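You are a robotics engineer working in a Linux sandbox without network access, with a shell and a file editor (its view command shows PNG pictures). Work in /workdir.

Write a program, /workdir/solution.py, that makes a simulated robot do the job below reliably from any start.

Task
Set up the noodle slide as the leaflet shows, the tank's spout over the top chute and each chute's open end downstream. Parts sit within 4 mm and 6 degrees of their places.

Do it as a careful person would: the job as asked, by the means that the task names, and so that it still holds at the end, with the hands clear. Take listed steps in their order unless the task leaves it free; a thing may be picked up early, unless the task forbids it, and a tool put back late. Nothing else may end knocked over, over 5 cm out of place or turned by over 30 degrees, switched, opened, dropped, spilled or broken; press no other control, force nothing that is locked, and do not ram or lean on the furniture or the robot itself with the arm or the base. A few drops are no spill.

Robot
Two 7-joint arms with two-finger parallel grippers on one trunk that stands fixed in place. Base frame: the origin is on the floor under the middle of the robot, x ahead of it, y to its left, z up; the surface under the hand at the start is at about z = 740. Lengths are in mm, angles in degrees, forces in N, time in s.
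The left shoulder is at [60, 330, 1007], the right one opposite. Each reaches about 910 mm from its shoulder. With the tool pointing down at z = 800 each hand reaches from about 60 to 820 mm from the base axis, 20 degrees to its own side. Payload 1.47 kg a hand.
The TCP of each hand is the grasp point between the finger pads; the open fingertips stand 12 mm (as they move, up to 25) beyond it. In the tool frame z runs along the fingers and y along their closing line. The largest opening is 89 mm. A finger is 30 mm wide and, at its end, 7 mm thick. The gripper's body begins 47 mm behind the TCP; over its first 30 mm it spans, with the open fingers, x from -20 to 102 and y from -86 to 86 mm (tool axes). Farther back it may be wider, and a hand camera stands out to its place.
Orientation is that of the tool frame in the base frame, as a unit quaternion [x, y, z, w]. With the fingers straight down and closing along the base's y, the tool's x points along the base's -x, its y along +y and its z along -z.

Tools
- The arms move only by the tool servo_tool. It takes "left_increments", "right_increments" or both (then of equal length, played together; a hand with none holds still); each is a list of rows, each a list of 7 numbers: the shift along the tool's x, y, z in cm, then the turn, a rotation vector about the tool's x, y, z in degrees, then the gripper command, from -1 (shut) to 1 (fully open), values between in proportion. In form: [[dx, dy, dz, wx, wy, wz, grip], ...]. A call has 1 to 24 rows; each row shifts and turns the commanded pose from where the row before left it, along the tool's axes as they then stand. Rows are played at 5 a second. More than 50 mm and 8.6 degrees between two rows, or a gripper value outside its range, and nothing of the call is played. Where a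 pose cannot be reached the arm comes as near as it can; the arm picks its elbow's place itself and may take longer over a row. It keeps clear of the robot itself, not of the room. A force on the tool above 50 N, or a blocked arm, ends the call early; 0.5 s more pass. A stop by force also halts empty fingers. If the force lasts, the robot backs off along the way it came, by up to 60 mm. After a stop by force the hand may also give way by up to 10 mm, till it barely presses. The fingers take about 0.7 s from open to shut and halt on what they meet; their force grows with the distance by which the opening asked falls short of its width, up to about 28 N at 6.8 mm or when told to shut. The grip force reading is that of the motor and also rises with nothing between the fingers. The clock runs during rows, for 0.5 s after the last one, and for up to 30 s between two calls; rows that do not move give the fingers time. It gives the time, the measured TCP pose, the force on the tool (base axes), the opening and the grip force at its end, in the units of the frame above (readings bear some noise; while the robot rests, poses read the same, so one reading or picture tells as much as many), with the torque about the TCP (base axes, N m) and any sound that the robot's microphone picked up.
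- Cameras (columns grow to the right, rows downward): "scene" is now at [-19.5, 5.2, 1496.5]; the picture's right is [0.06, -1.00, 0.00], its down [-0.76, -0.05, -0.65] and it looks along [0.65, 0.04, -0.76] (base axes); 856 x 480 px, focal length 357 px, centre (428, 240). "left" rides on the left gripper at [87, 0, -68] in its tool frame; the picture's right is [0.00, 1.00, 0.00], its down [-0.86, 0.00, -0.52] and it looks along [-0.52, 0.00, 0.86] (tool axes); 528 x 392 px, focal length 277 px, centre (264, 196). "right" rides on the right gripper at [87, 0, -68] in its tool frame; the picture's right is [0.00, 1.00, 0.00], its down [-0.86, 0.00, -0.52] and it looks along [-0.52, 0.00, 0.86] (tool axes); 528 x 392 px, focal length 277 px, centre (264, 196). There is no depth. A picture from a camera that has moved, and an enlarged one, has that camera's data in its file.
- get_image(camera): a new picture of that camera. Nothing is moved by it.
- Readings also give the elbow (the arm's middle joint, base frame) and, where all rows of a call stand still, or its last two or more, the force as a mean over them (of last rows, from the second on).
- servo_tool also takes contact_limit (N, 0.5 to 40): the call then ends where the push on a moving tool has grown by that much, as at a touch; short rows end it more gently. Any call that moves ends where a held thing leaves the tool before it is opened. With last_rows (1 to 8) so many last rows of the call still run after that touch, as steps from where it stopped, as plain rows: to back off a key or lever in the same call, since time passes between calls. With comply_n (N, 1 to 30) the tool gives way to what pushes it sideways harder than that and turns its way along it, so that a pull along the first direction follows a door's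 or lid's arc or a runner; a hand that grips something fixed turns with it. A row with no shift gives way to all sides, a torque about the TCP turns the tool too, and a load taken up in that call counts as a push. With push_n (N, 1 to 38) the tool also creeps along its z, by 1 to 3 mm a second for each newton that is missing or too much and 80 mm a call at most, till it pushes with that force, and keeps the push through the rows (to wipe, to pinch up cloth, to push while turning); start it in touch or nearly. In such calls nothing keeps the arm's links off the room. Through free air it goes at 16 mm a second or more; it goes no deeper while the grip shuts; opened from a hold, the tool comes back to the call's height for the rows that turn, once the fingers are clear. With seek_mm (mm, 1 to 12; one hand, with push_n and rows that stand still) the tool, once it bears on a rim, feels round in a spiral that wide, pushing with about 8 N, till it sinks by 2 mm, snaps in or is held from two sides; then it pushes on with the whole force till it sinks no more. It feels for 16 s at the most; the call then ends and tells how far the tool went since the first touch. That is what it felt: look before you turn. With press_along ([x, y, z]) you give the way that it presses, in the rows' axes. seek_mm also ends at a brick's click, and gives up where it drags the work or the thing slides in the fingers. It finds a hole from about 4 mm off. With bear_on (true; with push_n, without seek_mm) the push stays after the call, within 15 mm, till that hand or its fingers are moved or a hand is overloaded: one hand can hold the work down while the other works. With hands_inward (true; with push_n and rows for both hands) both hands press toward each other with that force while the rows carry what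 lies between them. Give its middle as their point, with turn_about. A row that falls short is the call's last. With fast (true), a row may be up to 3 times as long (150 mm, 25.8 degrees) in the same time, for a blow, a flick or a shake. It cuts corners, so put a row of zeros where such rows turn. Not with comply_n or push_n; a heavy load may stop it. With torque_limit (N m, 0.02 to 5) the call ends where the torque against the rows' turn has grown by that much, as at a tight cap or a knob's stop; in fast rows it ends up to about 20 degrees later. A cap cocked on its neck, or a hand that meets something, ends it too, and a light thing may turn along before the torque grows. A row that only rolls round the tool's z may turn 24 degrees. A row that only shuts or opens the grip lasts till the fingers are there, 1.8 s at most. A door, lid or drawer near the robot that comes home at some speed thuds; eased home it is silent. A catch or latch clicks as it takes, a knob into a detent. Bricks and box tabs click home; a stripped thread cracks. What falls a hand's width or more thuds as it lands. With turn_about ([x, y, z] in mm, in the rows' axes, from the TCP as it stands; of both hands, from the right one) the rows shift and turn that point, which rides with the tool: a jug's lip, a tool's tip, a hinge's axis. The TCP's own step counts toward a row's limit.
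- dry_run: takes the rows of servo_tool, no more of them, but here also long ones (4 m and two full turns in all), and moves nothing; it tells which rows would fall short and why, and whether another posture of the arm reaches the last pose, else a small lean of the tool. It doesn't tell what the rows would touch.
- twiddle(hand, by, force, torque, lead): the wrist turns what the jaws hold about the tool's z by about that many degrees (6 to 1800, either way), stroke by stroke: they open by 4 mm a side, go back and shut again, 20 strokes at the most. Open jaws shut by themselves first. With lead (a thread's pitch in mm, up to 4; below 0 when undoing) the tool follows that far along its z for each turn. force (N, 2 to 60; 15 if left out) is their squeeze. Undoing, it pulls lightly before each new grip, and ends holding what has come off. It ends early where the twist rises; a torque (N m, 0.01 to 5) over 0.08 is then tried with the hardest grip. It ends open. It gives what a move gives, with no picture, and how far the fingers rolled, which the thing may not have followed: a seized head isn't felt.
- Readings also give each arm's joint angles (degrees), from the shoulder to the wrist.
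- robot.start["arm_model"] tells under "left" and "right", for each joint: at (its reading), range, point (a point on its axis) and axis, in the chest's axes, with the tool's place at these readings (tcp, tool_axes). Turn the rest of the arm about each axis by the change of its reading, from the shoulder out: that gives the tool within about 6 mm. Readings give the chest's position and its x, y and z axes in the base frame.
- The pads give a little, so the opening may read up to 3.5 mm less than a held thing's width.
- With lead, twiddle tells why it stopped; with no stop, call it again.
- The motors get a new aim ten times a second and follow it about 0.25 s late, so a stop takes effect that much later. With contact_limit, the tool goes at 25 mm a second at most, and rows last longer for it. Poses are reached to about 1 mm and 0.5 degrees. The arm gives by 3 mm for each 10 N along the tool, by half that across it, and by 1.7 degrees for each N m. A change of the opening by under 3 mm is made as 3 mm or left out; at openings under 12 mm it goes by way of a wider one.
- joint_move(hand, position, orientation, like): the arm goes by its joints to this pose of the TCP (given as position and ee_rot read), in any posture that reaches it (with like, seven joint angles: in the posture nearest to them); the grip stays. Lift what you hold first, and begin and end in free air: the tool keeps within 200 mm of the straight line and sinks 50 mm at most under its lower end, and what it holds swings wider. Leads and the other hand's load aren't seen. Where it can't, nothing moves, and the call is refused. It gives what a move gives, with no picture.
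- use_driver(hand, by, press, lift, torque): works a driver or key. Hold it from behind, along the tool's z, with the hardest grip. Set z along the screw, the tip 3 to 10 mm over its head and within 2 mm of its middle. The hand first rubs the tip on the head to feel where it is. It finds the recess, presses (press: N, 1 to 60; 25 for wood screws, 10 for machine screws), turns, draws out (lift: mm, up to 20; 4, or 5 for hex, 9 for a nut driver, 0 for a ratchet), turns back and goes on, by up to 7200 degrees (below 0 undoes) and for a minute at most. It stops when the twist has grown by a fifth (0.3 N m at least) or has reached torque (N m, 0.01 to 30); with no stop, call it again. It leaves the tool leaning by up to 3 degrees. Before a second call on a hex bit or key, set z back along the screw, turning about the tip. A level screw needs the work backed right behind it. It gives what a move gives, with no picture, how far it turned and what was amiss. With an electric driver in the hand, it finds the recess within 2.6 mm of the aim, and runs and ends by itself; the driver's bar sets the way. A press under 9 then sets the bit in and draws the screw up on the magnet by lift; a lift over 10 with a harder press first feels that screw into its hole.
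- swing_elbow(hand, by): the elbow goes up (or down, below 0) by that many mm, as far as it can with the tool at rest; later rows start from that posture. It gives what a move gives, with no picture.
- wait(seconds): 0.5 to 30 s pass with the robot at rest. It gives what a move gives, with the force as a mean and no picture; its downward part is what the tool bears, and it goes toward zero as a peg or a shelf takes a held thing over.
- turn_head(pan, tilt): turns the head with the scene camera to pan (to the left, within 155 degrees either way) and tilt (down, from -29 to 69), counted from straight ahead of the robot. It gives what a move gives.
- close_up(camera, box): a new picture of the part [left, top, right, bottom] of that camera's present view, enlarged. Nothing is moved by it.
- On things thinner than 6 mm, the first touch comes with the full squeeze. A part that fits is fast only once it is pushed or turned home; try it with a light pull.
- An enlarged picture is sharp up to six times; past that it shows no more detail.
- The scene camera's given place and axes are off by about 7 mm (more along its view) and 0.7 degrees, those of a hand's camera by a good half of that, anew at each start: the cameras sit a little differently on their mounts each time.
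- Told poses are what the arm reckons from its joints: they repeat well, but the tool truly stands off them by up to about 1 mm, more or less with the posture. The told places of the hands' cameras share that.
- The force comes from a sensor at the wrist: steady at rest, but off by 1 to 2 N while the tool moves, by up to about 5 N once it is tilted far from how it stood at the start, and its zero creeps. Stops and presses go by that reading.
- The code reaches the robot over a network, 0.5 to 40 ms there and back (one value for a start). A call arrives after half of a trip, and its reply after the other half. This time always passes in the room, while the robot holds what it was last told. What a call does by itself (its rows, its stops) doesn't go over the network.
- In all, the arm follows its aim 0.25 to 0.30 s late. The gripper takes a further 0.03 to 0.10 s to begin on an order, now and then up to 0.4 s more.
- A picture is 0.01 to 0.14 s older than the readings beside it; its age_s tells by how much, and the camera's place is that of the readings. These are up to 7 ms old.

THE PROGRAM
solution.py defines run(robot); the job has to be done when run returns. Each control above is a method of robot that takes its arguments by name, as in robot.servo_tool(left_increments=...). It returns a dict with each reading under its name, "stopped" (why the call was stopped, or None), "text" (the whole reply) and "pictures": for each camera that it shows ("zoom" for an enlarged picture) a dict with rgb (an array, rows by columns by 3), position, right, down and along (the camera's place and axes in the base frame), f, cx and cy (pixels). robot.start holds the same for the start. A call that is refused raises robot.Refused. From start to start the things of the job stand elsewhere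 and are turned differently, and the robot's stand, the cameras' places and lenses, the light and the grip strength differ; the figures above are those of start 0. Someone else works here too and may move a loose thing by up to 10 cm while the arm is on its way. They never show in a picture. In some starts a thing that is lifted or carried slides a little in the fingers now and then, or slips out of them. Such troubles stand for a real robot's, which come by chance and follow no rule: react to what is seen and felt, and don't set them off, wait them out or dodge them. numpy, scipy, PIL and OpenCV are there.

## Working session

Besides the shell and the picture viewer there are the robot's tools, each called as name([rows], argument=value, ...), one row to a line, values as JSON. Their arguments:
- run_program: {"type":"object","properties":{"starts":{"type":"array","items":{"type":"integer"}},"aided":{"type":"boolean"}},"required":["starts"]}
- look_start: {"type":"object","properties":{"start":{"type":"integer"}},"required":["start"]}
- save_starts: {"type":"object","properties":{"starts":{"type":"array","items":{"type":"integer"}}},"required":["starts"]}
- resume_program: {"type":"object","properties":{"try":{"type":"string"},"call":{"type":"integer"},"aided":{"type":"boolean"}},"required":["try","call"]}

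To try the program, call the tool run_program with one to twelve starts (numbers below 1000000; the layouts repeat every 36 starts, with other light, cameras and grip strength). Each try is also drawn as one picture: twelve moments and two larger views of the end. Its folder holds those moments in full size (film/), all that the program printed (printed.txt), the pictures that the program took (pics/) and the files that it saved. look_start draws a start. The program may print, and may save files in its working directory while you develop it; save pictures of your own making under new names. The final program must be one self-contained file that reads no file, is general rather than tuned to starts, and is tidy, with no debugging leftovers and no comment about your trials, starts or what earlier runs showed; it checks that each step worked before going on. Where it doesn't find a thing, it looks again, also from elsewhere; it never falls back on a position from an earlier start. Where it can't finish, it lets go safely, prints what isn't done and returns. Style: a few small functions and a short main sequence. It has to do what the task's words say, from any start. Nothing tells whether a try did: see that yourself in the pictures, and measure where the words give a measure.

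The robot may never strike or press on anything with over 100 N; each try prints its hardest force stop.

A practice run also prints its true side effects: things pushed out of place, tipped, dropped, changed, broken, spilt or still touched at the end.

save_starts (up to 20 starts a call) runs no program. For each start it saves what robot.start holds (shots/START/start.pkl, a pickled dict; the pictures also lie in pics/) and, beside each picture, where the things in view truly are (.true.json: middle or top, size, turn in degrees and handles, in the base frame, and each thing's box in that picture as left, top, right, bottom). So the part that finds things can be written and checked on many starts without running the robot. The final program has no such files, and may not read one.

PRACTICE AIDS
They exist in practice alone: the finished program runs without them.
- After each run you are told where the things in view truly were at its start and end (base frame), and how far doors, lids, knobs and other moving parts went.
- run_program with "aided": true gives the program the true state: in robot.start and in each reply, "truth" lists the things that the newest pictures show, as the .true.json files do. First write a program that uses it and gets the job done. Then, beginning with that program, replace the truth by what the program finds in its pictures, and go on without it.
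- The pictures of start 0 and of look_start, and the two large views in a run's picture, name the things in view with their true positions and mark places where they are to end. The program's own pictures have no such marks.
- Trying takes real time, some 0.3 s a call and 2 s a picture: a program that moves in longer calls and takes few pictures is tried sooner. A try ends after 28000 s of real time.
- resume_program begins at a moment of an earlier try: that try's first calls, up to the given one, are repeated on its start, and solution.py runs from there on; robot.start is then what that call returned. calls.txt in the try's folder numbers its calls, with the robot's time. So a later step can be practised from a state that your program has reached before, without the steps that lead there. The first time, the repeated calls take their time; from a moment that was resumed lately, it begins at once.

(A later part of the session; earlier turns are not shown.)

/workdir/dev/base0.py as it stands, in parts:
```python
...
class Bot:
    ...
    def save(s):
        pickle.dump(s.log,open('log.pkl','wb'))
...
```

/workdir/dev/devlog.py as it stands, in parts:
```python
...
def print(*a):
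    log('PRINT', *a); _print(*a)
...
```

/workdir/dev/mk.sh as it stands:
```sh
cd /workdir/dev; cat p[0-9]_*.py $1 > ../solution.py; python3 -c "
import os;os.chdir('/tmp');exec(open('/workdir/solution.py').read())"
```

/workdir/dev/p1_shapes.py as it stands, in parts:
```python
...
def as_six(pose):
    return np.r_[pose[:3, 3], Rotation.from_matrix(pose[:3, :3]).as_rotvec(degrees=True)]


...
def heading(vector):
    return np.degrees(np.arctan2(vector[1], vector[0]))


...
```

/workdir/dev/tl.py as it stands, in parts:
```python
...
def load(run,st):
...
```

run_program(starts=[20,21,22,23,24], aided=false)

```text
start 20: the program ran to its end; ended at 741 s after 614 calls; force stops 0; side effects: none; picture: runs/017_start20/film.png
truly, at the start (base frame, mm): noodle slide board middle [473.0, 29.0, 754.0], turned -87.0 degrees; short bamboo post middle [649.0, -123.0, 784.0], turned 116.0 degrees; short bamboo post middle [689.0, -192.0, 784.0], turned 66.0 degrees; medium bamboo post middle [546.0, -342.0, 812.0], turned -91.0 degrees; medium bamboo post middle [545.0, -392.0, 812.0], turned -91.0 degrees; long bamboo post middle [600.0, -268.0, 834.0], turned -91.0 degrees; long bamboo post middle [599.0, -318.0, 834.0], turned -91.0 degrees; longest bamboo post middle [597.0, -368.0, 855.0], turned -91.0 degrees; long bamboo chute middle [410.0, 292.0, 766.0], turned 172.0 degrees; short bamboo chute middle [384.0, 540.0, 765.0], turned 113.0 degrees; long bamboo chute middle [399.0, 384.0, 766.0], turned -174.0 degrees; catch pail middle [797.0, -182.0, 762.0], turned -50.0 degrees; woven strainer middle [523.0, -506.0, 760.0], turned -106.0 degrees; dipping cup middle [462.0, -245.0, 765.0], turned -48.0 degrees; dipping cup middle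 [306.0, -36.0, 765.0], turned -86.0 degrees; bamboo water tank middle [549.0, 515.0, 775.0], turned 15.0 degrees
truly, at the end (base frame, mm): noodle slide board middle [473.0, 29.0, 754.0], turned -87.0 degrees; short bamboo post middle [409.0, 56.0, 790.0], turned -137.0 degrees; short bamboo post middle [415.0, -83.0, 790.0], turned 84.0 degrees; medium bamboo post middle [462.0, -106.0, 812.0], turned -59.0 degrees; medium bamboo post middle [531.0, -104.0, 812.0], turned 1.0 degrees; long bamboo post middle [532.0, 92.0, 834.0], turned -104.0 degrees; long bamboo post middle [538.0, -48.0, 834.0], turned -59.0 degrees; longest bamboo post middle [529.0, 181.0, 855.0], turned -44.0 degrees; long bamboo chute middle [412.0, -13.0, 850.0], turned 92.0 degrees; short bamboo chute middle [497.0, -105.0, 894.0], turned -178.0 degrees; long bamboo chute middle [535.0, 22.0, 938.0], turned -87.0 degrees; catch pail middle [420.0, 145.0, 786.0], turned -2.0 degrees; woven strainer middle [420.0, 146.0, 803.0], turned 1.0 degrees; dipping cup middle [474.0, 48.0, 789.0], turned 14.0 degrees; dipping cup middle [478.0, -25.0, 789.0], turned -69.0 degrees; bamboo water tank middle [530.0, 164.0, 989.0], turned -86.0 degrees
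the pail is not where it was
The noodle slide is set up.

start 21: the program ran to its end; ended at 319 s after 200 calls; force stops 0; side effects: none; picture: runs/017_start21/film.png
truly, at the start (base frame, mm): noodle slide board middle [590.0, 81.0, 754.0], turned -89.0 degrees; short bamboo post middle [407.0, 105.0, 784.0], turned -122.0 degrees; short bamboo post middle [738.0, -389.0, 784.0], turned 100.0 degrees; medium bamboo post middle [686.0, -265.0, 812.0], turned -90.0 degrees; medium bamboo post middle [686.0, -315.0, 812.0], turned -90.0 degrees; long bamboo post middle [737.0, -190.0, 834.0], turned -90.0 degrees; long bamboo post middle [738.0, -240.0, 834.0], turned -90.0 degrees; longest bamboo post middle [738.0, -290.0, 855.0], turned -90.0 degrees; long bamboo chute middle [548.0, 337.0, 766.0], turned -170.0 degrees; short bamboo chute middle [567.0, 585.0, 765.0], turned 91.0 degrees; long bamboo chute middle [551.0, 429.0, 766.0], turned -176.0 degrees; catch pail middle [530.0, -194.0, 762.0], turned -82.0 degrees; woven strainer middle [566.0, -346.0, 760.0], turned -82.0 degrees; dipping cup middle [417.0, -94.0, 765.0], turned 42.0 degrees; dipping cup middle [402.0, -194.0, 765.0], turned 2.0 degrees; bamboo water tank middle [677.0, 571.0, 775.0], turned -161.0 degrees
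truly, at the end (base frame, mm): noodle slide board middle [590.0, 81.0, 754.0], turned -89.0 degrees; short bamboo post middle [407.0, 105.0, 784.0], turned -122.0 degrees; short bamboo post middle [738.0, -389.0, 784.0], turned 100.0 degrees; medium bamboo post middle [686.0, -265.0, 812.0], turned -90.0 degrees; medium bamboo post middle [686.0, -315.0, 812.0], turned -90.0 degrees; long bamboo post middle [737.0, -190.0, 834.0], turned -90.0 degrees; long bamboo post middle [738.0, -240.0, 834.0], turned -90.0 degrees; longest bamboo post middle [738.0, -290.0, 855.0], turned -90.0 degrees; long bamboo chute middle [548.0, 337.0, 766.0], turned -170.0 degrees; short bamboo chute middle [567.0, 585.0, 765.0], turned 91.0 degrees; long bamboo chute middle [551.0, 429.0, 766.0], turned -176.0 degrees; catch pail middle [533.0, -188.0, 762.0], turned -80.0 degrees; woven strainer middle [566.0, -346.0, 760.0], turned -82.0 degrees; dipping cup middle [417.0, -94.0, 765.0], turned 42.0 degrees; dipping cup middle [402.0, -194.0, 765.0], turned 2.0 degrees; bamboo water tank middle [677.0, 571.0, 775.0], turned -161.0 degrees
the pail is not where it was
stopped in row 7 (left hand): the force on the tool changed by as much as was asked; the commanded pose now lies on the row's line, as far along as the tool got
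stopped in row 8 (left hand): the force on the tool changed by as much as was asked; the commanded pose now lies on the row's line, as far along as the tool got
stopped in row 7 (left hand): the force on the tool changed by as much as was asked; the commanded pose now lies on the row's line, as far along as the tool got
stopped in row 8 (left hand): the force on the tool changed by as much as was asked; the commanded pose now lies on the row's line, as far along as the tool got
stopped in row 8 (right hand): the force on the tool changed by as much as was asked; the commanded pose now lies on the row's line, as far along as the tool got
the pail has moved
stopped in row 7 (right hand): the force on the tool changed by as much as was asked; the commanded pose now lies on the row's line, as far along as the tool got
Not in place: pail, strainer, cup, cup, short post, short post, longest post, medium post, medium post, long post, long post, long chute, short chute, long chute, tank, lid

start 22: the program ran to its end; ended at 793 s after 648 calls; force stops 0; side effects: none; picture: runs/017_start22/film.png
truly, at the start (base frame, mm): noodle slide board middle [560.0, 130.0, 754.0], turned -88.0 degrees; short bamboo post middle [740.0, -10.0, 784.0], turned -87.0 degrees; short bamboo post middle [749.0, 95.0, 784.0], turned 154.0 degrees; medium bamboo post middle [665.0, -246.0, 812.0], turned -103.0 degrees; medium bamboo post middle [654.0, -295.0, 812.0], turned -103.0 degrees; long bamboo post middle [733.0, -185.0, 834.0], turned -103.0 degrees; long bamboo post middle [721.0, -233.0, 834.0], turned -103.0 degrees; longest bamboo post middle [710.0, -282.0, 855.0], turned -103.0 degrees; long bamboo chute middle [729.0, 272.0, 766.0], turned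 95.0 degrees; short bamboo chute middle [538.0, 596.0, 765.0], turned -72.0 degrees; long bamboo chute middle [531.0, 405.0, 766.0], turned -167.0 degrees; catch pail middle [544.0, -153.0, 762.0], turned -94.0 degrees; woven strainer middle [533.0, -280.0, 760.0], turned -177.0 degrees; dipping cup middle [419.0, -122.0, 765.0], turned 67.0 degrees; dipping cup middle [408.0, -395.0, 765.0], turned 98.0 degrees; bamboo water tank middle [755.0, 516.0, 775.0], turned -132.0 degrees
truly, at the end (base frame, mm): noodle slide board middle [560.0, 130.0, 754.0], turned -88.0 degrees; short bamboo post middle [497.0, 158.0, 790.0], turned -40.0 degrees; short bamboo post middle [502.0, 18.0, 790.0], turned 142.0 degrees; medium bamboo post middle [549.0, -6.0, 812.0], turned -86.0 degrees; medium bamboo post middle [618.0, -3.0, 812.0], turned -131.0 degrees; long bamboo post middle [626.0, 53.0, 834.0], turned -116.0 degrees; long bamboo post middle [620.0, 193.0, 834.0], turned 19.0 degrees; longest bamboo post middle [616.0, 282.0, 855.0], turned -11.0 degrees; long bamboo chute middle [623.0, 122.0, 938.0], turned -88.0 degrees; short bamboo chute middle [584.0, -4.0, 894.0], turned -178.0 degrees; long bamboo chute middle [500.0, 89.0, 850.0], turned 92.0 degrees; catch pail middle [508.0, 247.0, 786.0], turned -77.0 degrees; woven strainer middle [508.0, 246.0, 803.0], turned -130.0 degrees; dipping cup middle [565.0, 75.0, 789.0], turned 69.0 degrees; dipping cup middle [562.0, 149.0, 789.0], turned -170.0 degrees; bamboo water tank middle [615.0, 264.0, 989.0], turned -88.0 degrees
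The noodle slide is set up.

start 23: the program ran to its end; ended at 989 s after 777 calls; force stops 0; side effects: none; picture: runs/017_start23/film.png
truly, at the start (base frame, mm): noodle slide board middle [581.0, 123.0, 754.0], turned -91.0 degrees; short bamboo post middle [898.0, -77.0, 784.0], turned -124.0 degrees; short bamboo post middle [737.0, 66.0, 784.0], turned 50.0 degrees; medium bamboo post middle [689.0, -213.0, 812.0], turned -94.0 degrees; medium bamboo post middle [686.0, -263.0, 812.0], turned -94.0 degrees; long bamboo post middle [747.0, -142.0, 834.0], turned -94.0 degrees; long bamboo post middle [743.0, -192.0, 834.0], turned -94.0 degrees; longest bamboo post middle [739.0, -242.0, 855.0], turned -94.0 degrees; long bamboo chute middle [644.0, 360.0, 766.0], turned 177.0 degrees; short bamboo chute middle [684.0, 637.0, 765.0], turned 47.0 degrees; long bamboo chute middle [716.0, 481.0, 766.0], turned 177.0 degrees; catch pail middle [582.0, -148.0, 762.0], turned -88.0 degrees; woven strainer middle [585.0, -274.0, 760.0], turned -90.0 degrees; dipping cup middle [475.0, -153.0, 765.0], turned -158.0 degrees; dipping cup middle [472.0, -269.0, 765.0], turned 77.0 degrees; bamboo water tank middle [445.0, 410.0, 775.0], turned -135.0 degrees
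truly, at the end (base frame, mm): noodle slide board middle [581.0, 123.0, 754.0], turned -91.0 degrees; short bamboo post middle [519.0, 154.0, 790.0], turned 160.0 degrees; short bamboo post middle [516.0, 14.0, 790.0], turned 34.0 degrees; medium bamboo post middle [561.0, -12.0, 812.0], turned -80.0 degrees; long bamboo post middle [642.0, 42.0, 834.0], turned -125.0 degrees; long bamboo post middle [644.0, 182.0, 834.0], turned 10.0 degrees; longest bamboo post middle [645.0, 272.0, 855.0], turned -21.0 degrees; long bamboo chute middle [644.0, 111.0, 938.0], turned -91.0 degrees; short bamboo chute middle [597.0, -12.0, 894.0], turned 179.0 degrees; long bamboo chute middle [518.0, 85.0, 850.0], turned 89.0 degrees; catch pail middle [536.0, 241.0, 786.0], turned -118.0 degrees; woven strainer middle [537.0, 240.0, 803.0], turned -46.0 degrees; dipping cup middle [583.0, 142.0, 789.0], turned -129.0 degrees; dipping cup middle [583.0, 68.0, 789.0], turned 121.0 degrees; bamboo water tank middle [646.0, 255.0, 989.0], turned -91.0 degrees; tank lid middle [645.0, 272.0, 1031.0], turned 153.0 degrees
The noodle slide is set up.

start 24: the program ran to its end; ended at 806 s after 651 calls; force stops 0; side effects: none; picture: runs/017_start24/film.png
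truly, at the start (base frame, mm): noodle slide board middle [520.0, 90.0, 754.0], turned -90.0 degrees; short bamboo post middle [703.0, -277.0, 784.0], turned 113.0 degrees; short bamboo post middle [681.0, -90.0, 784.0], turned 178.0 degrees; medium bamboo post middle [585.0, -262.0, 812.0], turned -91.0 degrees; medium bamboo post middle [585.0, -312.0, 812.0], turned -91.0 degrees; long bamboo post middle [638.0, -187.0, 834.0], turned -91.0 degrees; long bamboo post middle [638.0, -237.0, 834.0], turned -91.0 degrees; longest bamboo post middle [637.0, -287.0, 855.0], turned -91.0 degrees; long bamboo chute middle [511.0, 346.0, 766.0], turned 180.0 degrees; short bamboo chute middle [441.0, 574.0, 765.0], turned -169.0 degrees; long bamboo chute middle [515.0, 415.0, 766.0], turned -3.0 degrees; catch pail middle [462.0, -208.0, 762.0], turned 94.0 degrees; woven strainer middle [707.0, -424.0, 760.0], turned -172.0 degrees; dipping cup middle [328.0, -215.0, 765.0], turned -18.0 degrees; dipping cup middle [354.0, -27.0, 765.0], turned 34.0 degrees; bamboo water tank middle [639.0, 530.0, 775.0], turned -2.0 degrees
truly, at the end (base frame, mm): noodle slide board middle [520.0, 90.0, 754.0], turned -90.0 degrees; short bamboo post middle [458.0, 120.0, 790.0], turned -96.0 degrees; short bamboo post middle [457.0, -20.0, 790.0], turned -166.0 degrees; medium bamboo post middle [503.0, -45.0, 812.0], turned -91.0 degrees; medium bamboo post middle [573.0, -46.0, 812.0], turned -136.0 degrees; long bamboo post middle [582.0, 10.0, 834.0], turned -120.0 degrees; long bamboo post middle [582.0, 150.0, 834.0], turned -61.0 degrees; longest bamboo post middle [582.0, 240.0, 855.0], turned -45.0 degrees; long bamboo chute middle [458.0, 50.0, 850.0], turned 90.0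 degrees; short bamboo chute middle [538.0, -45.0, 894.0], turned -180.0 degrees; long bamboo chute middle [582.0, 79.0, 938.0], turned -90.0 degrees; catch pail middle [472.0, 208.0, 786.0], turned 110.0 degrees; woven strainer middle [472.0, 209.0, 803.0], turned -96.0 degrees; dipping cup middle [522.0, 109.0, 789.0], turned 27.0 degrees; dipping cup middle [523.0, 35.0, 789.0], turned 49.0 degrees; bamboo water tank middle [581.0, 222.0, 989.0], turned -90.0 degrees
stopped in row 3 (right hand): the force on the tool changed by as much as was asked; the commanded pose now lies on the row's line, as far along as the tool got
stopped in row 3 (right hand): the force on the tool changed by as much as was asked; the commanded pose now lies on the row's line, as far along as the tool got
The noodle slide is set up.
```

```bash
cd /workdir/runs/017_start21; ls; ls pics | wc -l; cut -c1-220 calls.txt | sed -n 25,110p
```

```text
calls.txt
film
film.png
pics
printed.txt
solution.py
164
25 47.9 s servo_tool
26 48.9 s wait
27 48.9 s get_image
28 52.7 s servo_tool
29 53.7 s wait
30 53.7 s get_image
31 58.1 s servo_tool
32 59.1 s wait
33 59.1 s get_image
34 60.7 s servo_tool
35 66.1 s servo_tool
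36 67.8 s servo_tool
37 68.6 s servo_tool
38 68.6 s close_up
39 68.7 s close_up
40 68.7 s close_up
41 68.7 s close_up
42 68.8 s close_up
43 68.8 s close_up
44 100.0 s servo_tool
45 105.5 s servo_tool
46 108.0 s servo_tool
47 110.1 s servo_tool
48 111.2 s wait
49 111.2 s get_image
50 112.8 s servo_tool
51 113.8 s wait
52 113.8 s get_image
53 115.6 s servo_tool
54 121.0 s servo_tool
55 123.3 s servo_tool
56 124.1 s servo_tool
57 124.1 s close_up
58 124.1 s close_up
59 124.2 s close_up
60 124.2 s close_up
61 124.2 s close_up
62 124.3 s close_up
63 126.7 s servo_tool
64 132.0 s servo_tool
65 134.6 s servo_tool
66 136.8 s servo_tool
67 137.8 s wait
68 137.8 s get_image
69 140.7 s servo_tool
70 142.3 s servo_tool
71 143.3 s wait
72 143.3 s get_image
73 145.3 s servo_tool
74 150.7 s servo_tool
75 153.2 s servo_tool
76 154.0 s servo_tool
77 154.0 s close_up
78 154.1 s close_up
79 154.1 s close_up
80 154.2 s close_up
81 154.2 s close_up
82 154.2 s close_up
83 155.7 s servo_tool
84 161.1 s servo_tool
85 163.5 s servo_tool
86 166.4 s servo_tool
87 167.4 s wait
88 167.5 s get_image
89 170.6 s servo_tool
90 172.2 s servo_tool
91 173.2 s wait
92 173.2 s get_image
93 175.2 s servo_tool
94 180.6 s servo_tool
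95 182.9 s servo_tool
96 184.4 s servo_tool
97 184.5 s close_up
98 184.5 s close_up
99 184.6 s close_up
100 184.6 s close_up
101 184.6 s close_up
102 184.7 s close_up
103 186.2 s servo_tool
104 191.6 s servo_tool
105 194.3 s servo_tool
106 196.5 s servo_tool
107 197.5 s wait
108 197.5 s get_image
109 200.4 s servo_tool
110 202.2 s servo_tool
```

View /workdir/runs/017_start21/film.png

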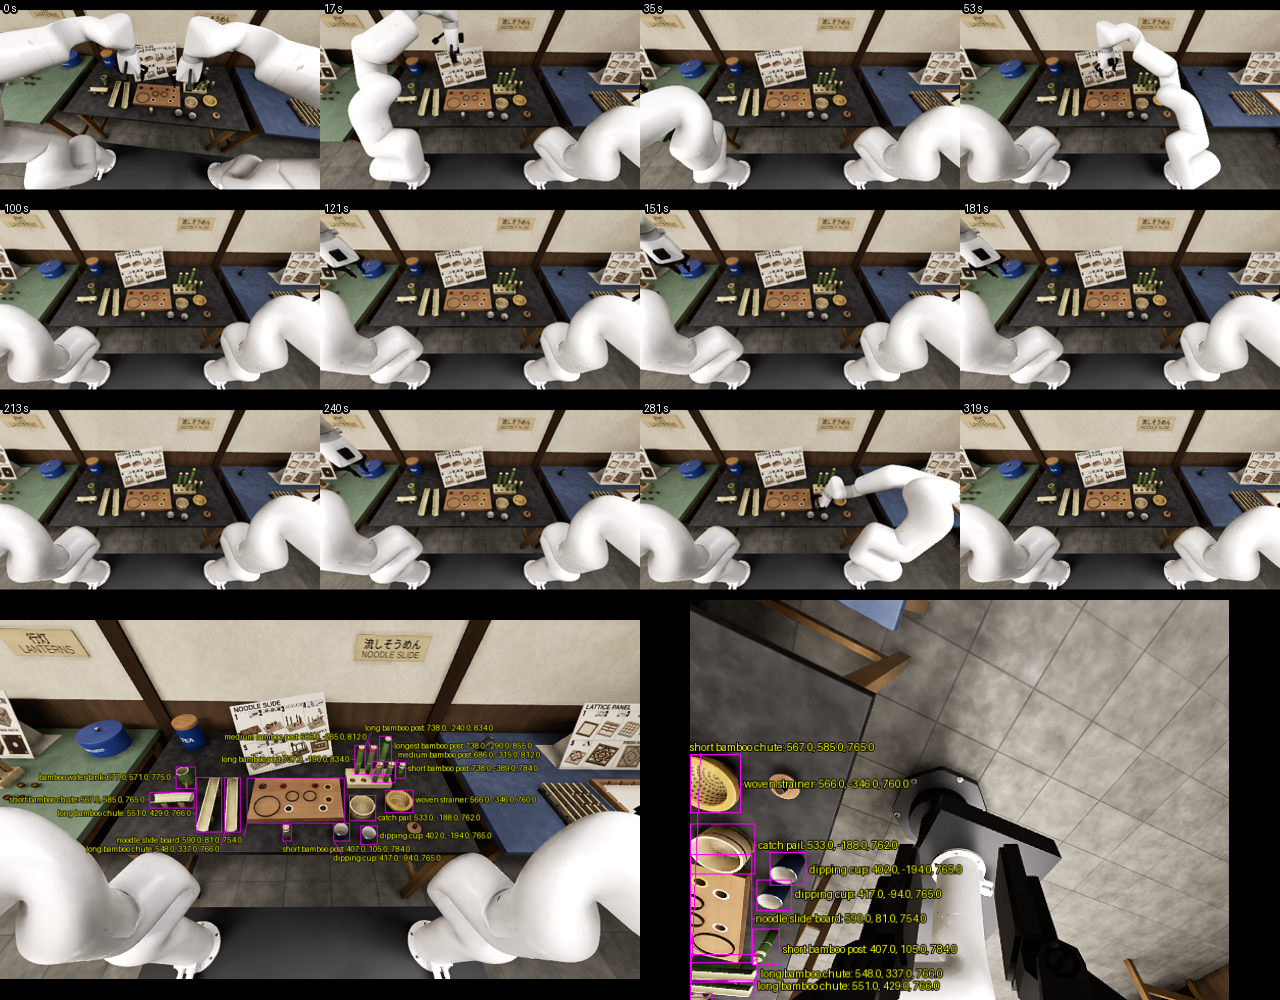

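```bash
cd /workdir/runs/017_start21; ls pics | grep png | tr '\n' ' '; python3 - <<'E'
from PIL import Image
import glob,json
fs=sorted(f for f in glob.glob('pics/*.png') if 'left' in f or 'right' in f)
fs=fs[8:20]
W=Image.new('RGB',(528*4,392*3))
for i,f in enumerate(fs):
    W.paste(Image.open(f),(528*(i%4),392*(i//4)))
    j=json.load(open(f[:-4]+'.json')); print(f,j.get('position'),j.get('along'))
W.save('/workdir/pics/m.png')
E
```

```text
000_left.png 000_right.png 000_scene.png 007_scene.png 008_zoom.png 013_left.png 017_left.png 021_left.png 033_right.png 037_right.png 041_right.png 047_zoom.png 048_zoom.png 049_zoom.png 050_zoom.png 051_zoom.png 052_zoom.png 061_left.png 064_left.png 070_zoom.png 071_zoom.png 072_zoom.png 073_zoom.png 074_zoom.png 075_zoom.png 082_left.png 087_left.png 093_zoom.png 094_zoom.png 095_zoom.png 096_zoom.png 097_zoom.png 098_zoom.png 105_left.png 110_left.png 116_zoom.png 117_zoom.png 118_zoom.png 119_zoom.png 120_zoom.png 121_zoom.png 128_left.png 133_left.png 139_zoom.png 140_zoom.png 141_zoom.png 142_zoom.png 143_zoom.png 144_zoom.png 151_left.png 155_left.png 161_zoom.png 162_zoom.png 163_zoom.png 164_zoom.png 165_zoom.png 166_zoom.png 172_right.png 176_right.png 179_zoom.png 180_zoom.png 182_zoom.png 183_zoom.png 184_zoom.png 185_zoom.png 190_right.png 194_right.png 197_right.png 201_zoom.png 202_zoom.png 203_zoom.png 204_zoom.png 205_zoom.png 206_zoom.png 213_right.png 217_right.png 224_zoom.png 225_zoom.png 226_zoom.png 227_zoom.png 228_zoom.png 229_zoom.png pics/061_left.png [624.7, -131.4, 926.6] [-0.5199, -0.0022, -0.8542]
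pics/064_left.png [624.9, -132.3, 996.3] [-0.52, -0.0017, -0.8542]
pics/082_left.png [620.4, -193.7, 942.6] [-0.2324, 0.2343, -0.944]
pics/087_left.png [620.6, -193.4, 966.3] [-0.2348, 0.2324, -0.9439]
pics/105_left.png [590.7, -96.6, 927.1] [-0.4535, -0.2589, -0.8528]
pics/110_left.png [590.1, -94.8, 947.0] [-0.4452, -0.2613, -0.8565]
pics/128_left.png [602.2, -233.4, 943.7] [-0.0816, 0.3193, -0.9441]
pics/133_left.png [602.5, -232.7, 966.2] [-0.0857, 0.3185, -0.944]
pics/151_left.png [540.5, -81.3, 926.8] [-0.2624, -0.4504, -0.8534]
pics/155_left.png [542.4, -80.8, 946.9] [-0.2565, -0.4454, -0.8577]
pics/172_right.png [554.0, -115.9, 955.8] [-0.0943, -0.0514, -0.9942]
pics/176_right.png [553.7, -115.2, 973.1] [-0.0943, -0.0515, -0.9942]
```

View /workdir/pics/m.png

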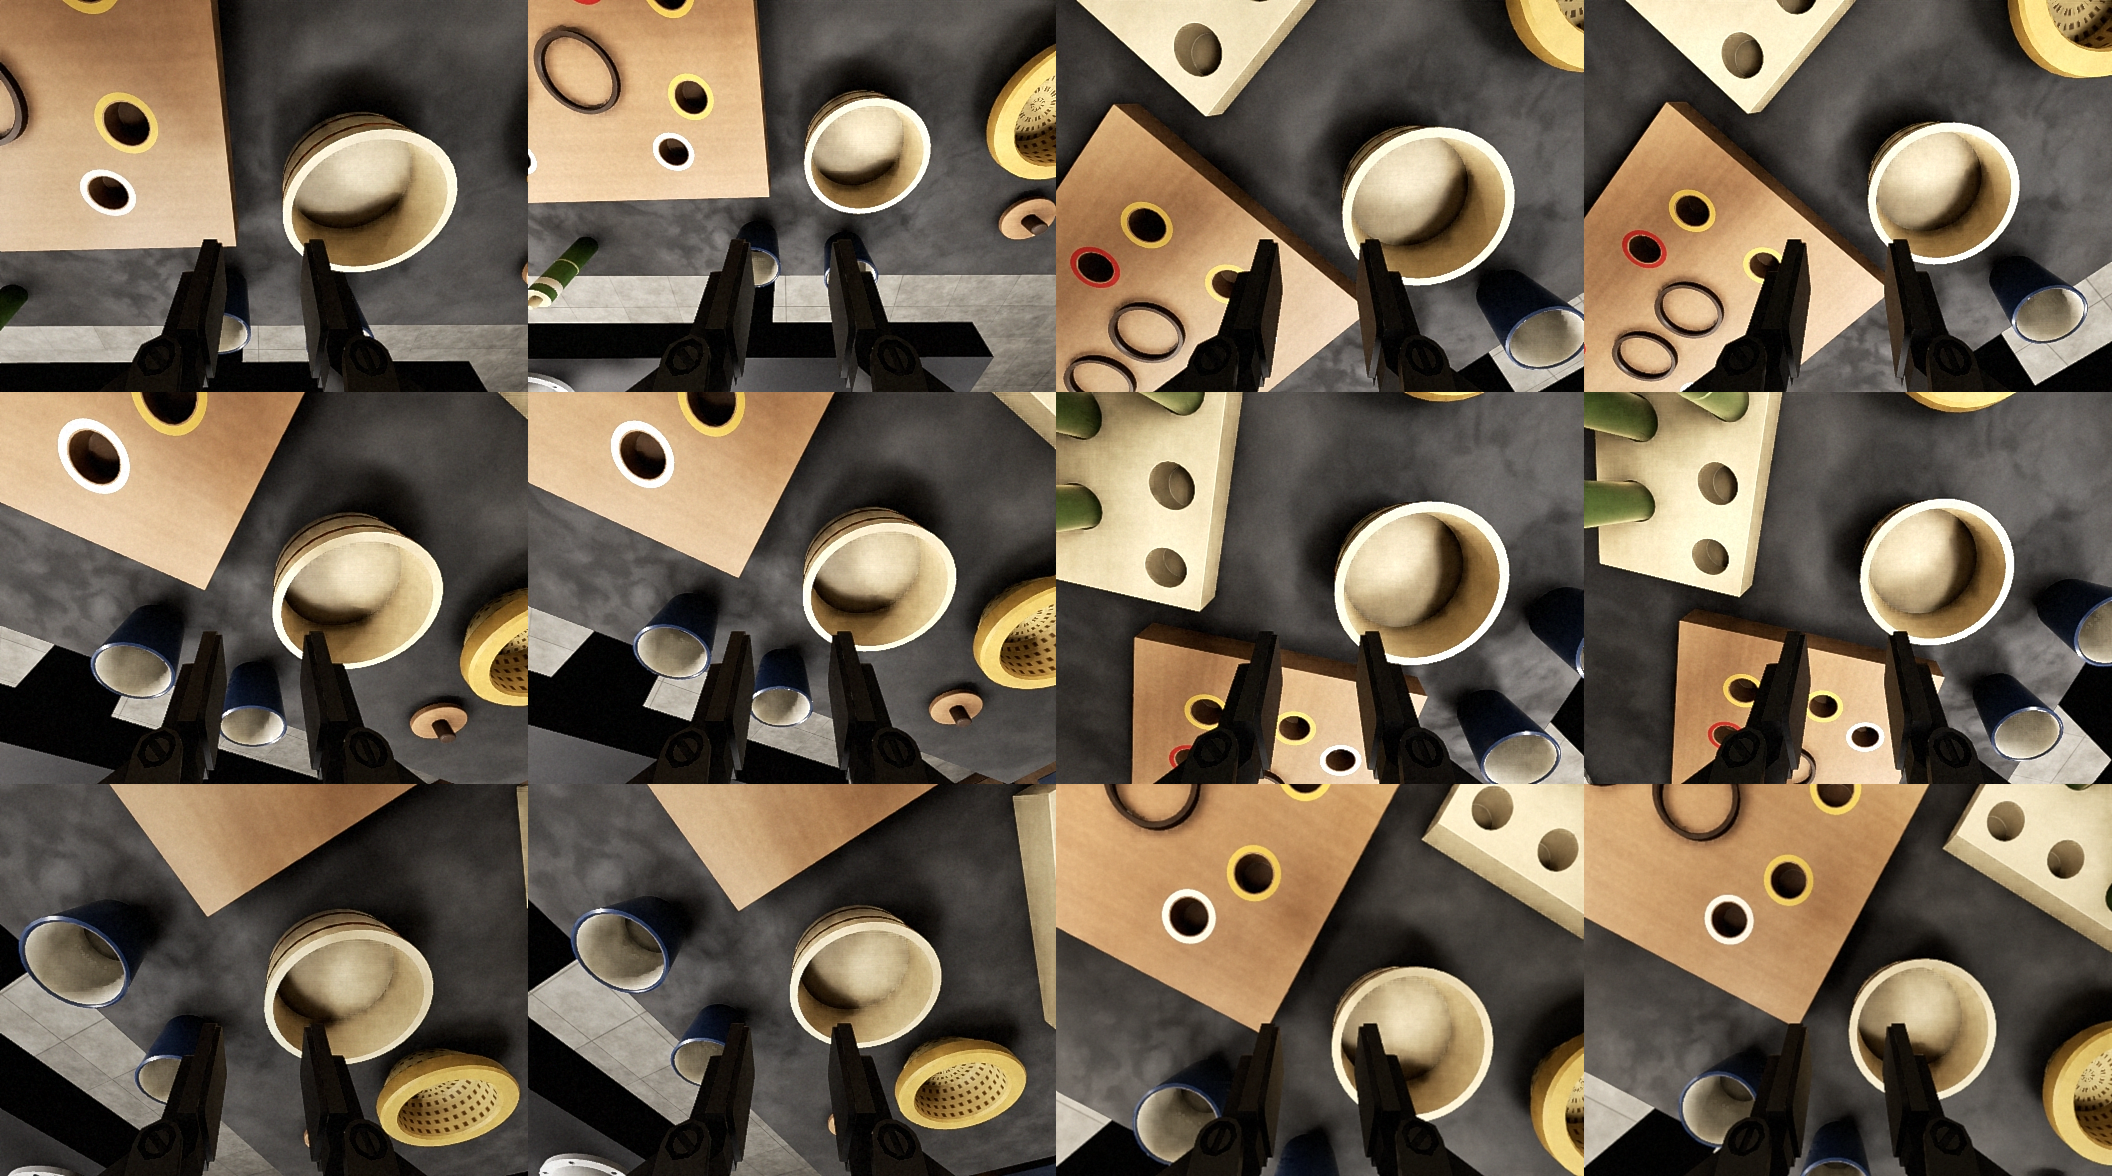

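```bash
cd /workdir/dev; cp ../solution.py /workdir/dev/clean_v17.py; cat devlog.py; cat sx.sh fv.py; sh mk.sh devlog.py
```

```text
# ---- development logging (not part of the final program)
import pickle, time, traceback
np.set_printoptions(precision=2, suppress=True, linewidth=170)
_LOG = open('log.txt', 'w')
_print = print
def log(*a):
    _LOG.write(' '.join(map(str, a)) + '\n'); _LOG.flush()
def print(*a):
    log('PRINT', *a); _print(*a)
class Spy:
    def __init__(s, robot):
        s._r = robot; s.start = robot.start; s.Refused = robot.Refused; s.calls = []; s.last = robot.start; s.prev = None
    def __getattr__(s, name):
        def call(**k):
            r = getattr(s._r, name)(**k)
            s.calls.append((name, k, r))
            if 'left_position' in r:
                s.last = r
                side = k.get('hand') or ('left' if 'left_increments' in k else 'right')
                rows = k.get(side + '_increments', [])
                log('  c%d t=%.1f %s n=%d %s' % (len(s.calls), r['t'], name[:5], len(rows), side[0]), r[side + '_position'], 'q', np.round(r[side + '_joint angles']).astype(int), 'F', r[side + '_ft_force'], 'w', r[side + '_gripper_width'], {a: b for a, b in k.items() if 'incr' not in a and name == 'servo_tool'} or '', (r['stopped'] or '')[:90], r.get('sound') or '', ('TEXT '+r['text'][:400].replace('\n',' ')) if 'seek_mm' in k else '')
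            else:
                log('  c%d' % len(s.calls), name, k if name != 'dry_run' else r['text'][:300])
            if 'truth' in r:
                cur = {(t['name'], tuple(t['centre']), t['yaw'], t['tilt']) for t in r['truth']}
                if s.prev is not None and cur - s.prev: log('      T', sorted(cur - s.prev))
                s.prev = cur if s.prev is None or len(cur) >= 16 else s.prev | cur
            return r
        return call
import sys
_refit = refit
def refit(views, thing, others, freedom, *a, **k):
    r = _refit(views, thing, others, freedom, *a, **k)
    who = sys._getframe(1).f_code.co_name
    if who == 'track': who = sys._getframe(2).f_code.co_name
    if who == 'fit': who = 'measure_load'
    if who == 'measure_load' and FITS and FITS[-1]['call'] == len(SPY.calls) and r.likeness < FITS[-1]['likeness'] + .04: return r
    if who not in ('search', '<listcomp>', '<genexpr>') and not (who == 'check' and r.likeness > .5 and norm(r.middle - thing.middle) < 2):
        ax = a[1] if len(a) > 1 else frame(thing.middle)
        FITS.append(dict(who=who, call=len(SPY.calls), kind=thing.kind.name, start=thing.pose.copy(), pose=r.pose.copy(), others=[(t.kind.name, t.pose.copy()) for t in others], views=[(v.call, v.shift.copy(), v.camera.name, v.camera.error.copy(), v.balls) for v in views], args=(freedom, a[:2]), likeness=r.likeness))
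        log('    FIT%d' % (len(FITS) - 1), who, thing.kind.name, 'sup %.2f n%d' % (r.support, r.in_sight), np.round(r.colours, 1), 'd', as_six(inv(ax) @ r.pose @ inv(thing.pose) @ ax), 'at', r.pose[:3, 3].round(1), 'tilt %.1f' % tilt(r.pose), 'sh', apply(r.shift, thing.middle).round(1) - thing.middle.round(1))
    return r
_choose = choose
def choose(bench, step):
    global BENCH
    BENCH = bench
    m = _choose(bench, step)
    STATES.append((len(SPY.calls), [(t.kind.name, t.pose) for t in bench.things], {c.name: (c.gains, c.error) for c in [bench.camera] + [a.camera for a in bench.arms.values()]}))
    log('MOVE', m.thing.kind.name, m.arm.side, 'cost %.0f' % m.cost, 'sink', m.sink, m.arm.polar(m.take).round(), m.goal[:3,3].round(1), 'cpu %.0f' % time.process_time())
    return m
STATES = []; FITS = []
_init = View.__init__
def init(self, *a):
    _init(self, *a); self.call = len(SPY.calls)
View.__init__ = init
_run = run
def run(robot):
    global SPY
    SPY = Spy(robot); t0 = time.process_time()
    try:
        _run(SPY)
    except Exception:
        log(traceback.format_exc()); _print(traceback.format_exc()[-1500:])
    finally:
        log('cpu', time.process_time() - t0)
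        pickle.dump(FITS, open('fits.pkl', 'wb'))
        pickle.dump(STATES, open('states.pkl', 'wb'))
        pickle.dump([('start', {}, robot.start)] + SPY.calls, open('log.pkl', 'wb'))
show(){ sed -n $2,$3p /workdir/runs/$1/log.txt | grep -v "get_image\|close_up\|wait n=0" | sed -E "s/ +/ /g; s/stopped in (row [0-9]+) \([a-z ]*\): the (.{25}).*/\1 \2/; s/ bamboo//g; s/\.0([,)])/\1/g; s/servo //;s/ q \[[^]]*\]//" | cut -c1-190; }; show $1 $2 $3
"view logged fits: python3 fv.py run n1 n2 ..."
from t9 import *
def get(run,ns):
    F=pickle.load(open(f'/workdir/runs/{run}/fits.pkl','rb'));L=pickle.load(open(f'/workdir/runs/{run}/log.pkl','rb'))
    S=pickle.load(open(f'/workdir/runs/{run}/states.pkl','rb'));out=[]
    for n in ns:
        f=F[n];vs=[];cams={}
        for call,shift,name,err,balls in f['views']:
            c=cams.setdefault(name,Camera(name,(0.7,.7,.5,0,0,.1) if name=='scene' else (1.5,1.5,1,.2,.2,.2),S[0][2][name][0],err))
            v=View(list(L[call][2]['pictures'].values())[0],c,balls);v.shift=shift;v.call=call;v.truth=L[call][2].get('truth')
            if name!='scene':v.light=.35
            vs.append(v)
        k=KINDS[f['kind']];out.append((f,vs,Thing(k,f['start']),Thing(k,f['pose']),[Thing(KINDS[a],p) for a,p in f['others']]))
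    return out
def crop2(v,t,oth,half=None,size=400,dots=True):
    half=half or max(t.kind.radius,t.kind.height/2)*1.25+10
    P=v.project(apply(t.pose,t.kind.skin));P=np.clip(P,0,v.size);c=(P.min(0)+P.max(0))/2;h=max((P.max(0)-P.min(0)).max()/2*1.2,20);K=size/2/h
    M=np.array([[K,0,size/2-K*c[0]],[0,K,size/2-K*c[1]]]);im=cv2.warpAffine((255*(v.rgb.clip(0,255)/255)**.7).astype(np.uint8),M,(size,size),flags=cv2.INTER_CUBIC)
    if dots:
      for m in matches_for([v],t,oth):
        m.search(t.pose,v.pose,1.2);ok=m.found&(abs(m.misses(t.pose,v.pose,0))<.6+.6*m.scale)
        for p,o in zip(v.project(apply(t.pose,m.edges[:,:3])),ok):cv2.circle(im,tuple(((M@np.r_[p,1])*16).astype(int).tolist()),20,(0,255,255) if o else (255,0,255),-1,cv2.LINE_AA,4)
    return im
if __name__=='__main__':
    ims=[]
    for a in sys.argv[1:]:
        run,ns=a.split(':')
        for f,vs,t0,t1,oth in get(run,map(int,ns.split(','))):
            ims+=[crop2(v,t1,oth) for v in vs if v.pixels(t1.middle[None])[2][0]][:3]
    mont(ims,'/workdir/pics/m.png',4)
```

run_program(starts=[21], aided=true)

```text
start 21: the program ran to its end; ended at 382 s after 263 calls; force stops 0; side effects: none; picture: runs/018_start21/film.png
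truly, at the start (base frame, mm): noodle slide board middle [590.0, 81.0, 754.0], turned -89.0 degrees; short bamboo post middle [407.0, 105.0, 784.0], turned -122.0 degrees; short bamboo post middle [738.0, -389.0, 784.0], turned 100.0 degrees; medium bamboo post middle [686.0, -265.0, 812.0], turned -90.0 degrees; medium bamboo post middle [686.0, -315.0, 812.0], turned -90.0 degrees; long bamboo post middle [737.0, -190.0, 834.0], turned -90.0 degrees; long bamboo post middle [738.0, -240.0, 834.0], turned -90.0 degrees; longest bamboo post middle [738.0, -290.0, 855.0], turned -90.0 degrees; long bamboo chute middle [548.0, 337.0, 766.0], turned -170.0 degrees; short bamboo chute middle [567.0, 585.0, 765.0], turned 91.0 degrees; long bamboo chute middle [551.0, 429.0, 766.0], turned -176.0 degrees; catch pail middle [530.0, -194.0, 762.0], turned -82.0 degrees; woven strainer middle [566.0, -346.0, 760.0], turned -82.0 degrees; dipping cup middle [417.0, -94.0, 765.0], turned 42.0 degrees; dipping cup middle [402.0, -194.0, 765.0], turned 2.0 degrees; bamboo water tank middle [677.0, 571.0, 775.0], turned -161.0 degrees
truly, at the end (base frame, mm): noodle slide board middle [590.0, 81.0, 754.0], turned -89.0 degrees; short bamboo post middle [407.0, 105.0, 784.0], turned -122.0 degrees; short bamboo post middle [738.0, -389.0, 784.0], turned 100.0 degrees; medium bamboo post middle [686.0, -265.0, 812.0], turned -90.0 degrees; medium bamboo post middle [686.0, -315.0, 812.0], turned -90.0 degrees; long bamboo post middle [737.0, -190.0, 834.0], turned -90.0 degrees; long bamboo post middle [738.0, -240.0, 834.0], turned -90.0 degrees; longest bamboo post middle [738.0, -290.0, 855.0], turned -90.0 degrees; long bamboo chute middle [548.0, 337.0, 766.0], turned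 -170.0 degrees; short bamboo chute middle [567.0, 585.0, 765.0], turned 91.0 degrees; long bamboo chute middle [551.0, 429.0, 766.0], turned -176.0 degrees; catch pail middle [549.0, 219.0, 791.0], turned -50.0 degrees; woven strainer middle [566.0, -346.0, 760.0], turned -82.0 degrees; dipping cup middle [417.0, -94.0, 765.0], turned 42.0 degrees; dipping cup middle [402.0, -194.0, 765.0], turned 2.0 degrees; bamboo water tank middle [677.0, 571.0, 775.0], turned -161.0 degrees
the pail is not where it was
stopped in row 7 (left hand): the force on the tool changed by as much as was asked; the commanded pose now lies on the row's line, as far along as the tool got
stopped in row 8 (left hand): the force on the tool changed by as much as was asked; the commanded pose now lies on the row's line, as far along as the tool got
stopped in row 7 (left hand): the force on the tool changed by as much as was asked; the commanded pose now lies on the row's line, as far along as the tool got
stopped in row 8 (left hand): the force on the tool changed by as much as was asked; the commanded pose now lies on the row's line, as far along as the tool got
the pail did not stay
the pail is not where it was
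the pail is not where it was
Not in place: pail, strainer, cup, cup, short post, short post, longest post, medium post, medium post, long post, long post, long chute, short chute, long chute, tank, lid
```

```bash
cd /workdir/dev; sh sx.sh 018_start21 1 110; python3 - <<'E'
import pickle,numpy as np
exec(open('clean_v17.py').read())
np.set_printoptions(precision=2,suppress=True)
S=pickle.load(open('/workdir/runs/018_start21/states.pkl','rb'))
for n,p in S[0][1]: print(n,p[:3,3],round(heading(p[:3,0]),1))
for k,(g,e) in S[0][2].items(): print(k,g,as_six(e))
E
```

```text
 c1 t=1.0 n=2 l [420.8, 191.6, 1179.7] F [0, -0.2, -0.3] w 88.8 
 c2 t=4.7 joint n=0 l [229.6, 680.5, 1150.1] F [-0.1, 0, -0.2] w 88.8 
 c3 t=5.7 n=2 r [383.7, -78.5, 1180.0] F [0.2, 0, -0.3] w 88.8 
 c4 t=9.2 joint n=0 r [230, -680, 1149.7] F [0, 0, -0.4] w 88.8 
 c5 t=10.3 turn_ n=0 r [230, -680.1, 1149.8] F [-0.3, 0, -0.1] w 88.8 
 FIT0 find_board board sup 0.79 n590 [1. 0.2 0.9 1. 1. ] d [-3.89 -1.39 8.11 0.91 -1.21 -0.17] at [604.4 98.8 748.1] tilt 1.5 sh [0. 0. 0.]
 FIT1 find_board board sup 1.00 n590 [1. 1. 1. 1. 1.] d [ 2.55 0.75 -3.27 0.01 0.07 0.03] at [606.9 99.6 744.8] tilt 1.5 sh [0. 0. 0.]
 c8 t=17.9 n=22 l [586.2, 128.2, 1150.0] F [0.1, 0.1, -0.1] w 88.8 
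 c9 t=19.2 n=3 l [586.8, 130, 1039.3] F [0.1, 0.4, -0.2] w 88.8 
 c12 t=23.8 n=15 l [587.4, 129.3, 1040.7] F [-0.2, 0.3, -0.1] w 88.8 
 c15 t=28.4 n=15 l [586.9, 129, 1040.7] F [-0.3, 0.4, 0.6] w 88.8 
 c18 t=30.8 n=3 l [587.3, 129.4, 1150.0] F [-0.1, -0.1, -0.1] w 88.8 
 c19 t=36.1 n=24 l [275.1, 668.9, 1150.1] F [-0.3, 0.1, 0.2] w 88.8 
 c20 t=37.1 n=2 l [229, 679.4, 1149.8] F [0.1, 0, 0.1] w 88.8 
 c21 t=38.8 joint n=0 l [229.5, 680, 1150.0] F [-0.3, 0.2, 0.0] w 88.8 
 c22 t=44.5 n=24 r [620.2, -158, 1152.2] F [0.2, -0.3, -0.3] w 88.8 
 c23 t=46.2 n=6 r [527, 25.2, 1151.4] F [0, 0.1, -0.1] w 88.8 
 c24 t=48.2 n=3 r [581.6, 66.1, 1041.6] F [0, -0.1, -0.1] w 88.8 
 c27 t=52.8 n=15 r [581.3, 65.9, 1041.2] F [-0.1, 0.2, 0.1] w 88.8 
 c30 t=58.2 n=15 r [580.6, 65.5, 1040.9] F [0.2, 0, 0.4] w 88.8 
 c33 t=60.8 n=3 r [526.3, 25.6, 1150.3] F [-0.4, -0.1, 0.1] w 88.8 
 c34 t=66.2 n=24 r [379.2, -636.9, 1151.5] F [-0.3, -0.1, 0.0] w 88.8 
 c35 t=67.9 n=6 r [229.7, -680.1, 1151.9] F [-0.3, -0.3, 0.0] w 88.8 
MOVE pail left cost 4 sink 5 [ -44. 665. -218. 44. -0. 0.] [548.3 212.5 764. ] cpu 44
 c42 t=99.3 n=1 l [229.9, 679.9, 1149.9] F [0, -0.1, -0.2] w 32.4 
 c43 t=104.8 n=24 l [628.2, 183.1, 1151.1] F [-0.2, 0.3, 0.1] w 32.4 
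 c44 t=107.1 n=9 l [483.3, -76.9, 1151.5] F [0.4, 1.2, 0.7] w 32.4 
 c45 t=109.3 n=8 l [537.6, -132.9, 857.9] F [0, 0.1, 0.5] w 32.4 
 FIT2 follow_thing pail sup 0.24 n66 [0.5] d [-2.2 -0.86 0.01 0. 0. 0. ] at [ 536.4 -179.4 740.3] tilt 0.0 sh [0. 0. 0.]
PRINT the pail is not where it was
 c48 t=111.9 n=5 l [537.8, -132.2, 926.0] F [-0.1, 0, -0.4] w 32.4 
 c51 t=114.7 n=6 l [483.2, -78.5, 1149.3] F [-0.2, -0.3, -0.8] w 32.4 
 c52 t=120.1 n=24 l [441.2, 593.3, 1150.4] F [0, -0.1, 0.0] w 32.4 
 c53 t=122.5 n=9 l [228.2, 679.3, 1150.1] F [-0.1, -0.2, 0.2] w 32.4 
MOVE pail left cost 6 sink 5 [ -43. 696. -218. -2. 12. 0.] [548.3 212.5 764. ] cpu 46
 c60 t=125.3 n=1 l [228.6, 679.4, 1150.2] F [0.1, 0.1, -0.1] w 32.4 
 c61 t=130.6 n=24 l [652.8, 210.5, 1152.8] F [-0.4, 0.3, 0.6] w 32.4 
 c62 t=133.3 n=10 l [537.7, -114.1, 1151.4] F [-0.5, 0, 0.4] w 32.4 
 c63 t=135.7 n=8 l [570.4, -142.9, 858.4] F [0.1, 0.3, 0.1] w 32.4 
 FIT3 follow_thing pail sup 0.25 n65 [0.5] d [-1.78 0.57 -0.02 0. 0. 0. ] at [ 537.3 -178. 740. ] tilt 0.0 sh [0. 0. 0.]
 c66 t=139.7 n=8 l [571.2, -143.8, 811.9] F [-0.3, 0.2, 1.7] w 32.4 {'contact_limit': 6} row 7 force on the tool changed
 T [('catch pail', (531, -194, 762), -82, 0)]
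PRINT row 7 force on the tool changed
 c67 t=141.4 n=5 l [571, -143.3, 881.7] F [-0.3, 0.2, 0.0] w 32.4 
 T [('catch pail', (532, -195, 762), -82, 0)]
 c70 t=144.5 n=7 l [538.8, -113.2, 1150.9] F [-1, 0.6, 0.9] w 32.4 
 c71 t=149.9 n=24 l [462.4, 587.9, 1151.9] F [0.1, 0.6, -0.2] w 32.4 
 c72 t=152.5 n=10 l [228.7, 678.7, 1152.4] F [-0.4, 0.3, 0.1] w 32.4 
 c73 t=153.2 n=1 l [229.6, 680.1, 1150.7] F [-0.1, -0.1, 0.0] w 32.4 
MOVE pail left cost 7 sink 5 [ -46. 653. -218. 76. -0. 0.] [548.3 212.5 764. ] cpu 47
 c80 t=155.2 n=1 l [229.6, 680, 1150.7] F [-0.1, 0, 0.1] w 32.4 
 c81 t=160.5 n=24 l [620, 173, 1150.9] F [0.2, 0.2, -0.4] w 32.4 
 c82 t=162.9 n=9 l [472.1, -88.8, 1152.5] F [0.5, -0.1, -0.4] w 32.4 
 c83 t=165.1 n=8 l [512.9, -140.1, 859.5] F [0.2, -0.3, 0.4] w 32.4 
 FIT4 follow_thing pail sup 0.26 n66 [0.4] d [-0.71 -7.39 0.04 0. 0. 0. ] at [ 538.4 -185.9 740.1] tilt 0.0 sh [0. 0. 0.]
 c86 t=169.2 n=8 l [516.3, -138.1, 808.9] F [-0.2, 1.1, 1.9] w 32.4 {'contact_limit': 6} row 8 force on the tool changed
 T [('catch pail', (532, -195, 762), -81, 0)]
PRINT row 8 force on the tool changed
 c87 t=170.8 n=5 l [515.6, -137.1, 878.1] F [-0.2, -0.2, -0.6] w 32.4 
 T [('catch pail', (532, -196, 762), -81, 0)]
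 c90 t=173.8 n=7 l [471.1, -92.8, 1150.0] F [0.3, -0.1, -0.8] w 32.4 
 c91 t=179.2 n=24 l [438.9, 589, 1153.0] F [0.2, 0.2, 0.1] w 32.4 
 c92 t=181.5 n=9 l [227.1, 679.4, 1154.1] F [-0.2, 0, 0.1] w 32.4 
 c93 t=182.3 n=1 l [231, 680.4, 1150.0] F [0.3, -0.3, -0.2] w 32.4 
board [599.05  95.69 740.  ] -88.7
leaflet [813.64 126.39 740.01] 19.7
rack [ 719.51 -225.3   739.92] 90.2
tin [976.85 652.11 739.99] 0.0
long chute [559.65 443.41 740.14] -176.3
long chute [556.96 352.06 740.32] -169.7
short chute [576.29 599.55 740.11] 90.7
pail [ 538.57 -178.57  740.26] 0.0
strainer [ 573.96 -331.61  739.97] 0.0
cup [424.98 -78.84 740.  ] 0.0
cup [ 409.47 -178.88  740.  ] 0.0
longest post [ 746.31 -275.12  745.99] 0.0
long post [ 746.02 -225.13  745.99] 0.0
long post [ 745.72 -175.16  746.  ] 0.0
medium post [ 695.21 -300.84  746.07] 0.0
medium post [ 694.89 -250.72  746.07] 0.0
short post [416.13 120.49 740.01] 0.0
short post [ 746.21 -374.71  739.97] 0.0
tank [703.39 592.25 739.94] -161.6
lid [ 455.36 -370.59  739.98] 0.0
scene [0.94 1.   1.07] [-13.91 -10.79  -2.73  -1.15   1.04  -0.18]
left [0.94 1.   1.06] [  0.89   4.87 -23.41  -0.28  -0.18  -0.01]
right [0.93 1.   1.08] [  0.03   6.31 -23.5   -0.4    0.23   0.27]
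```

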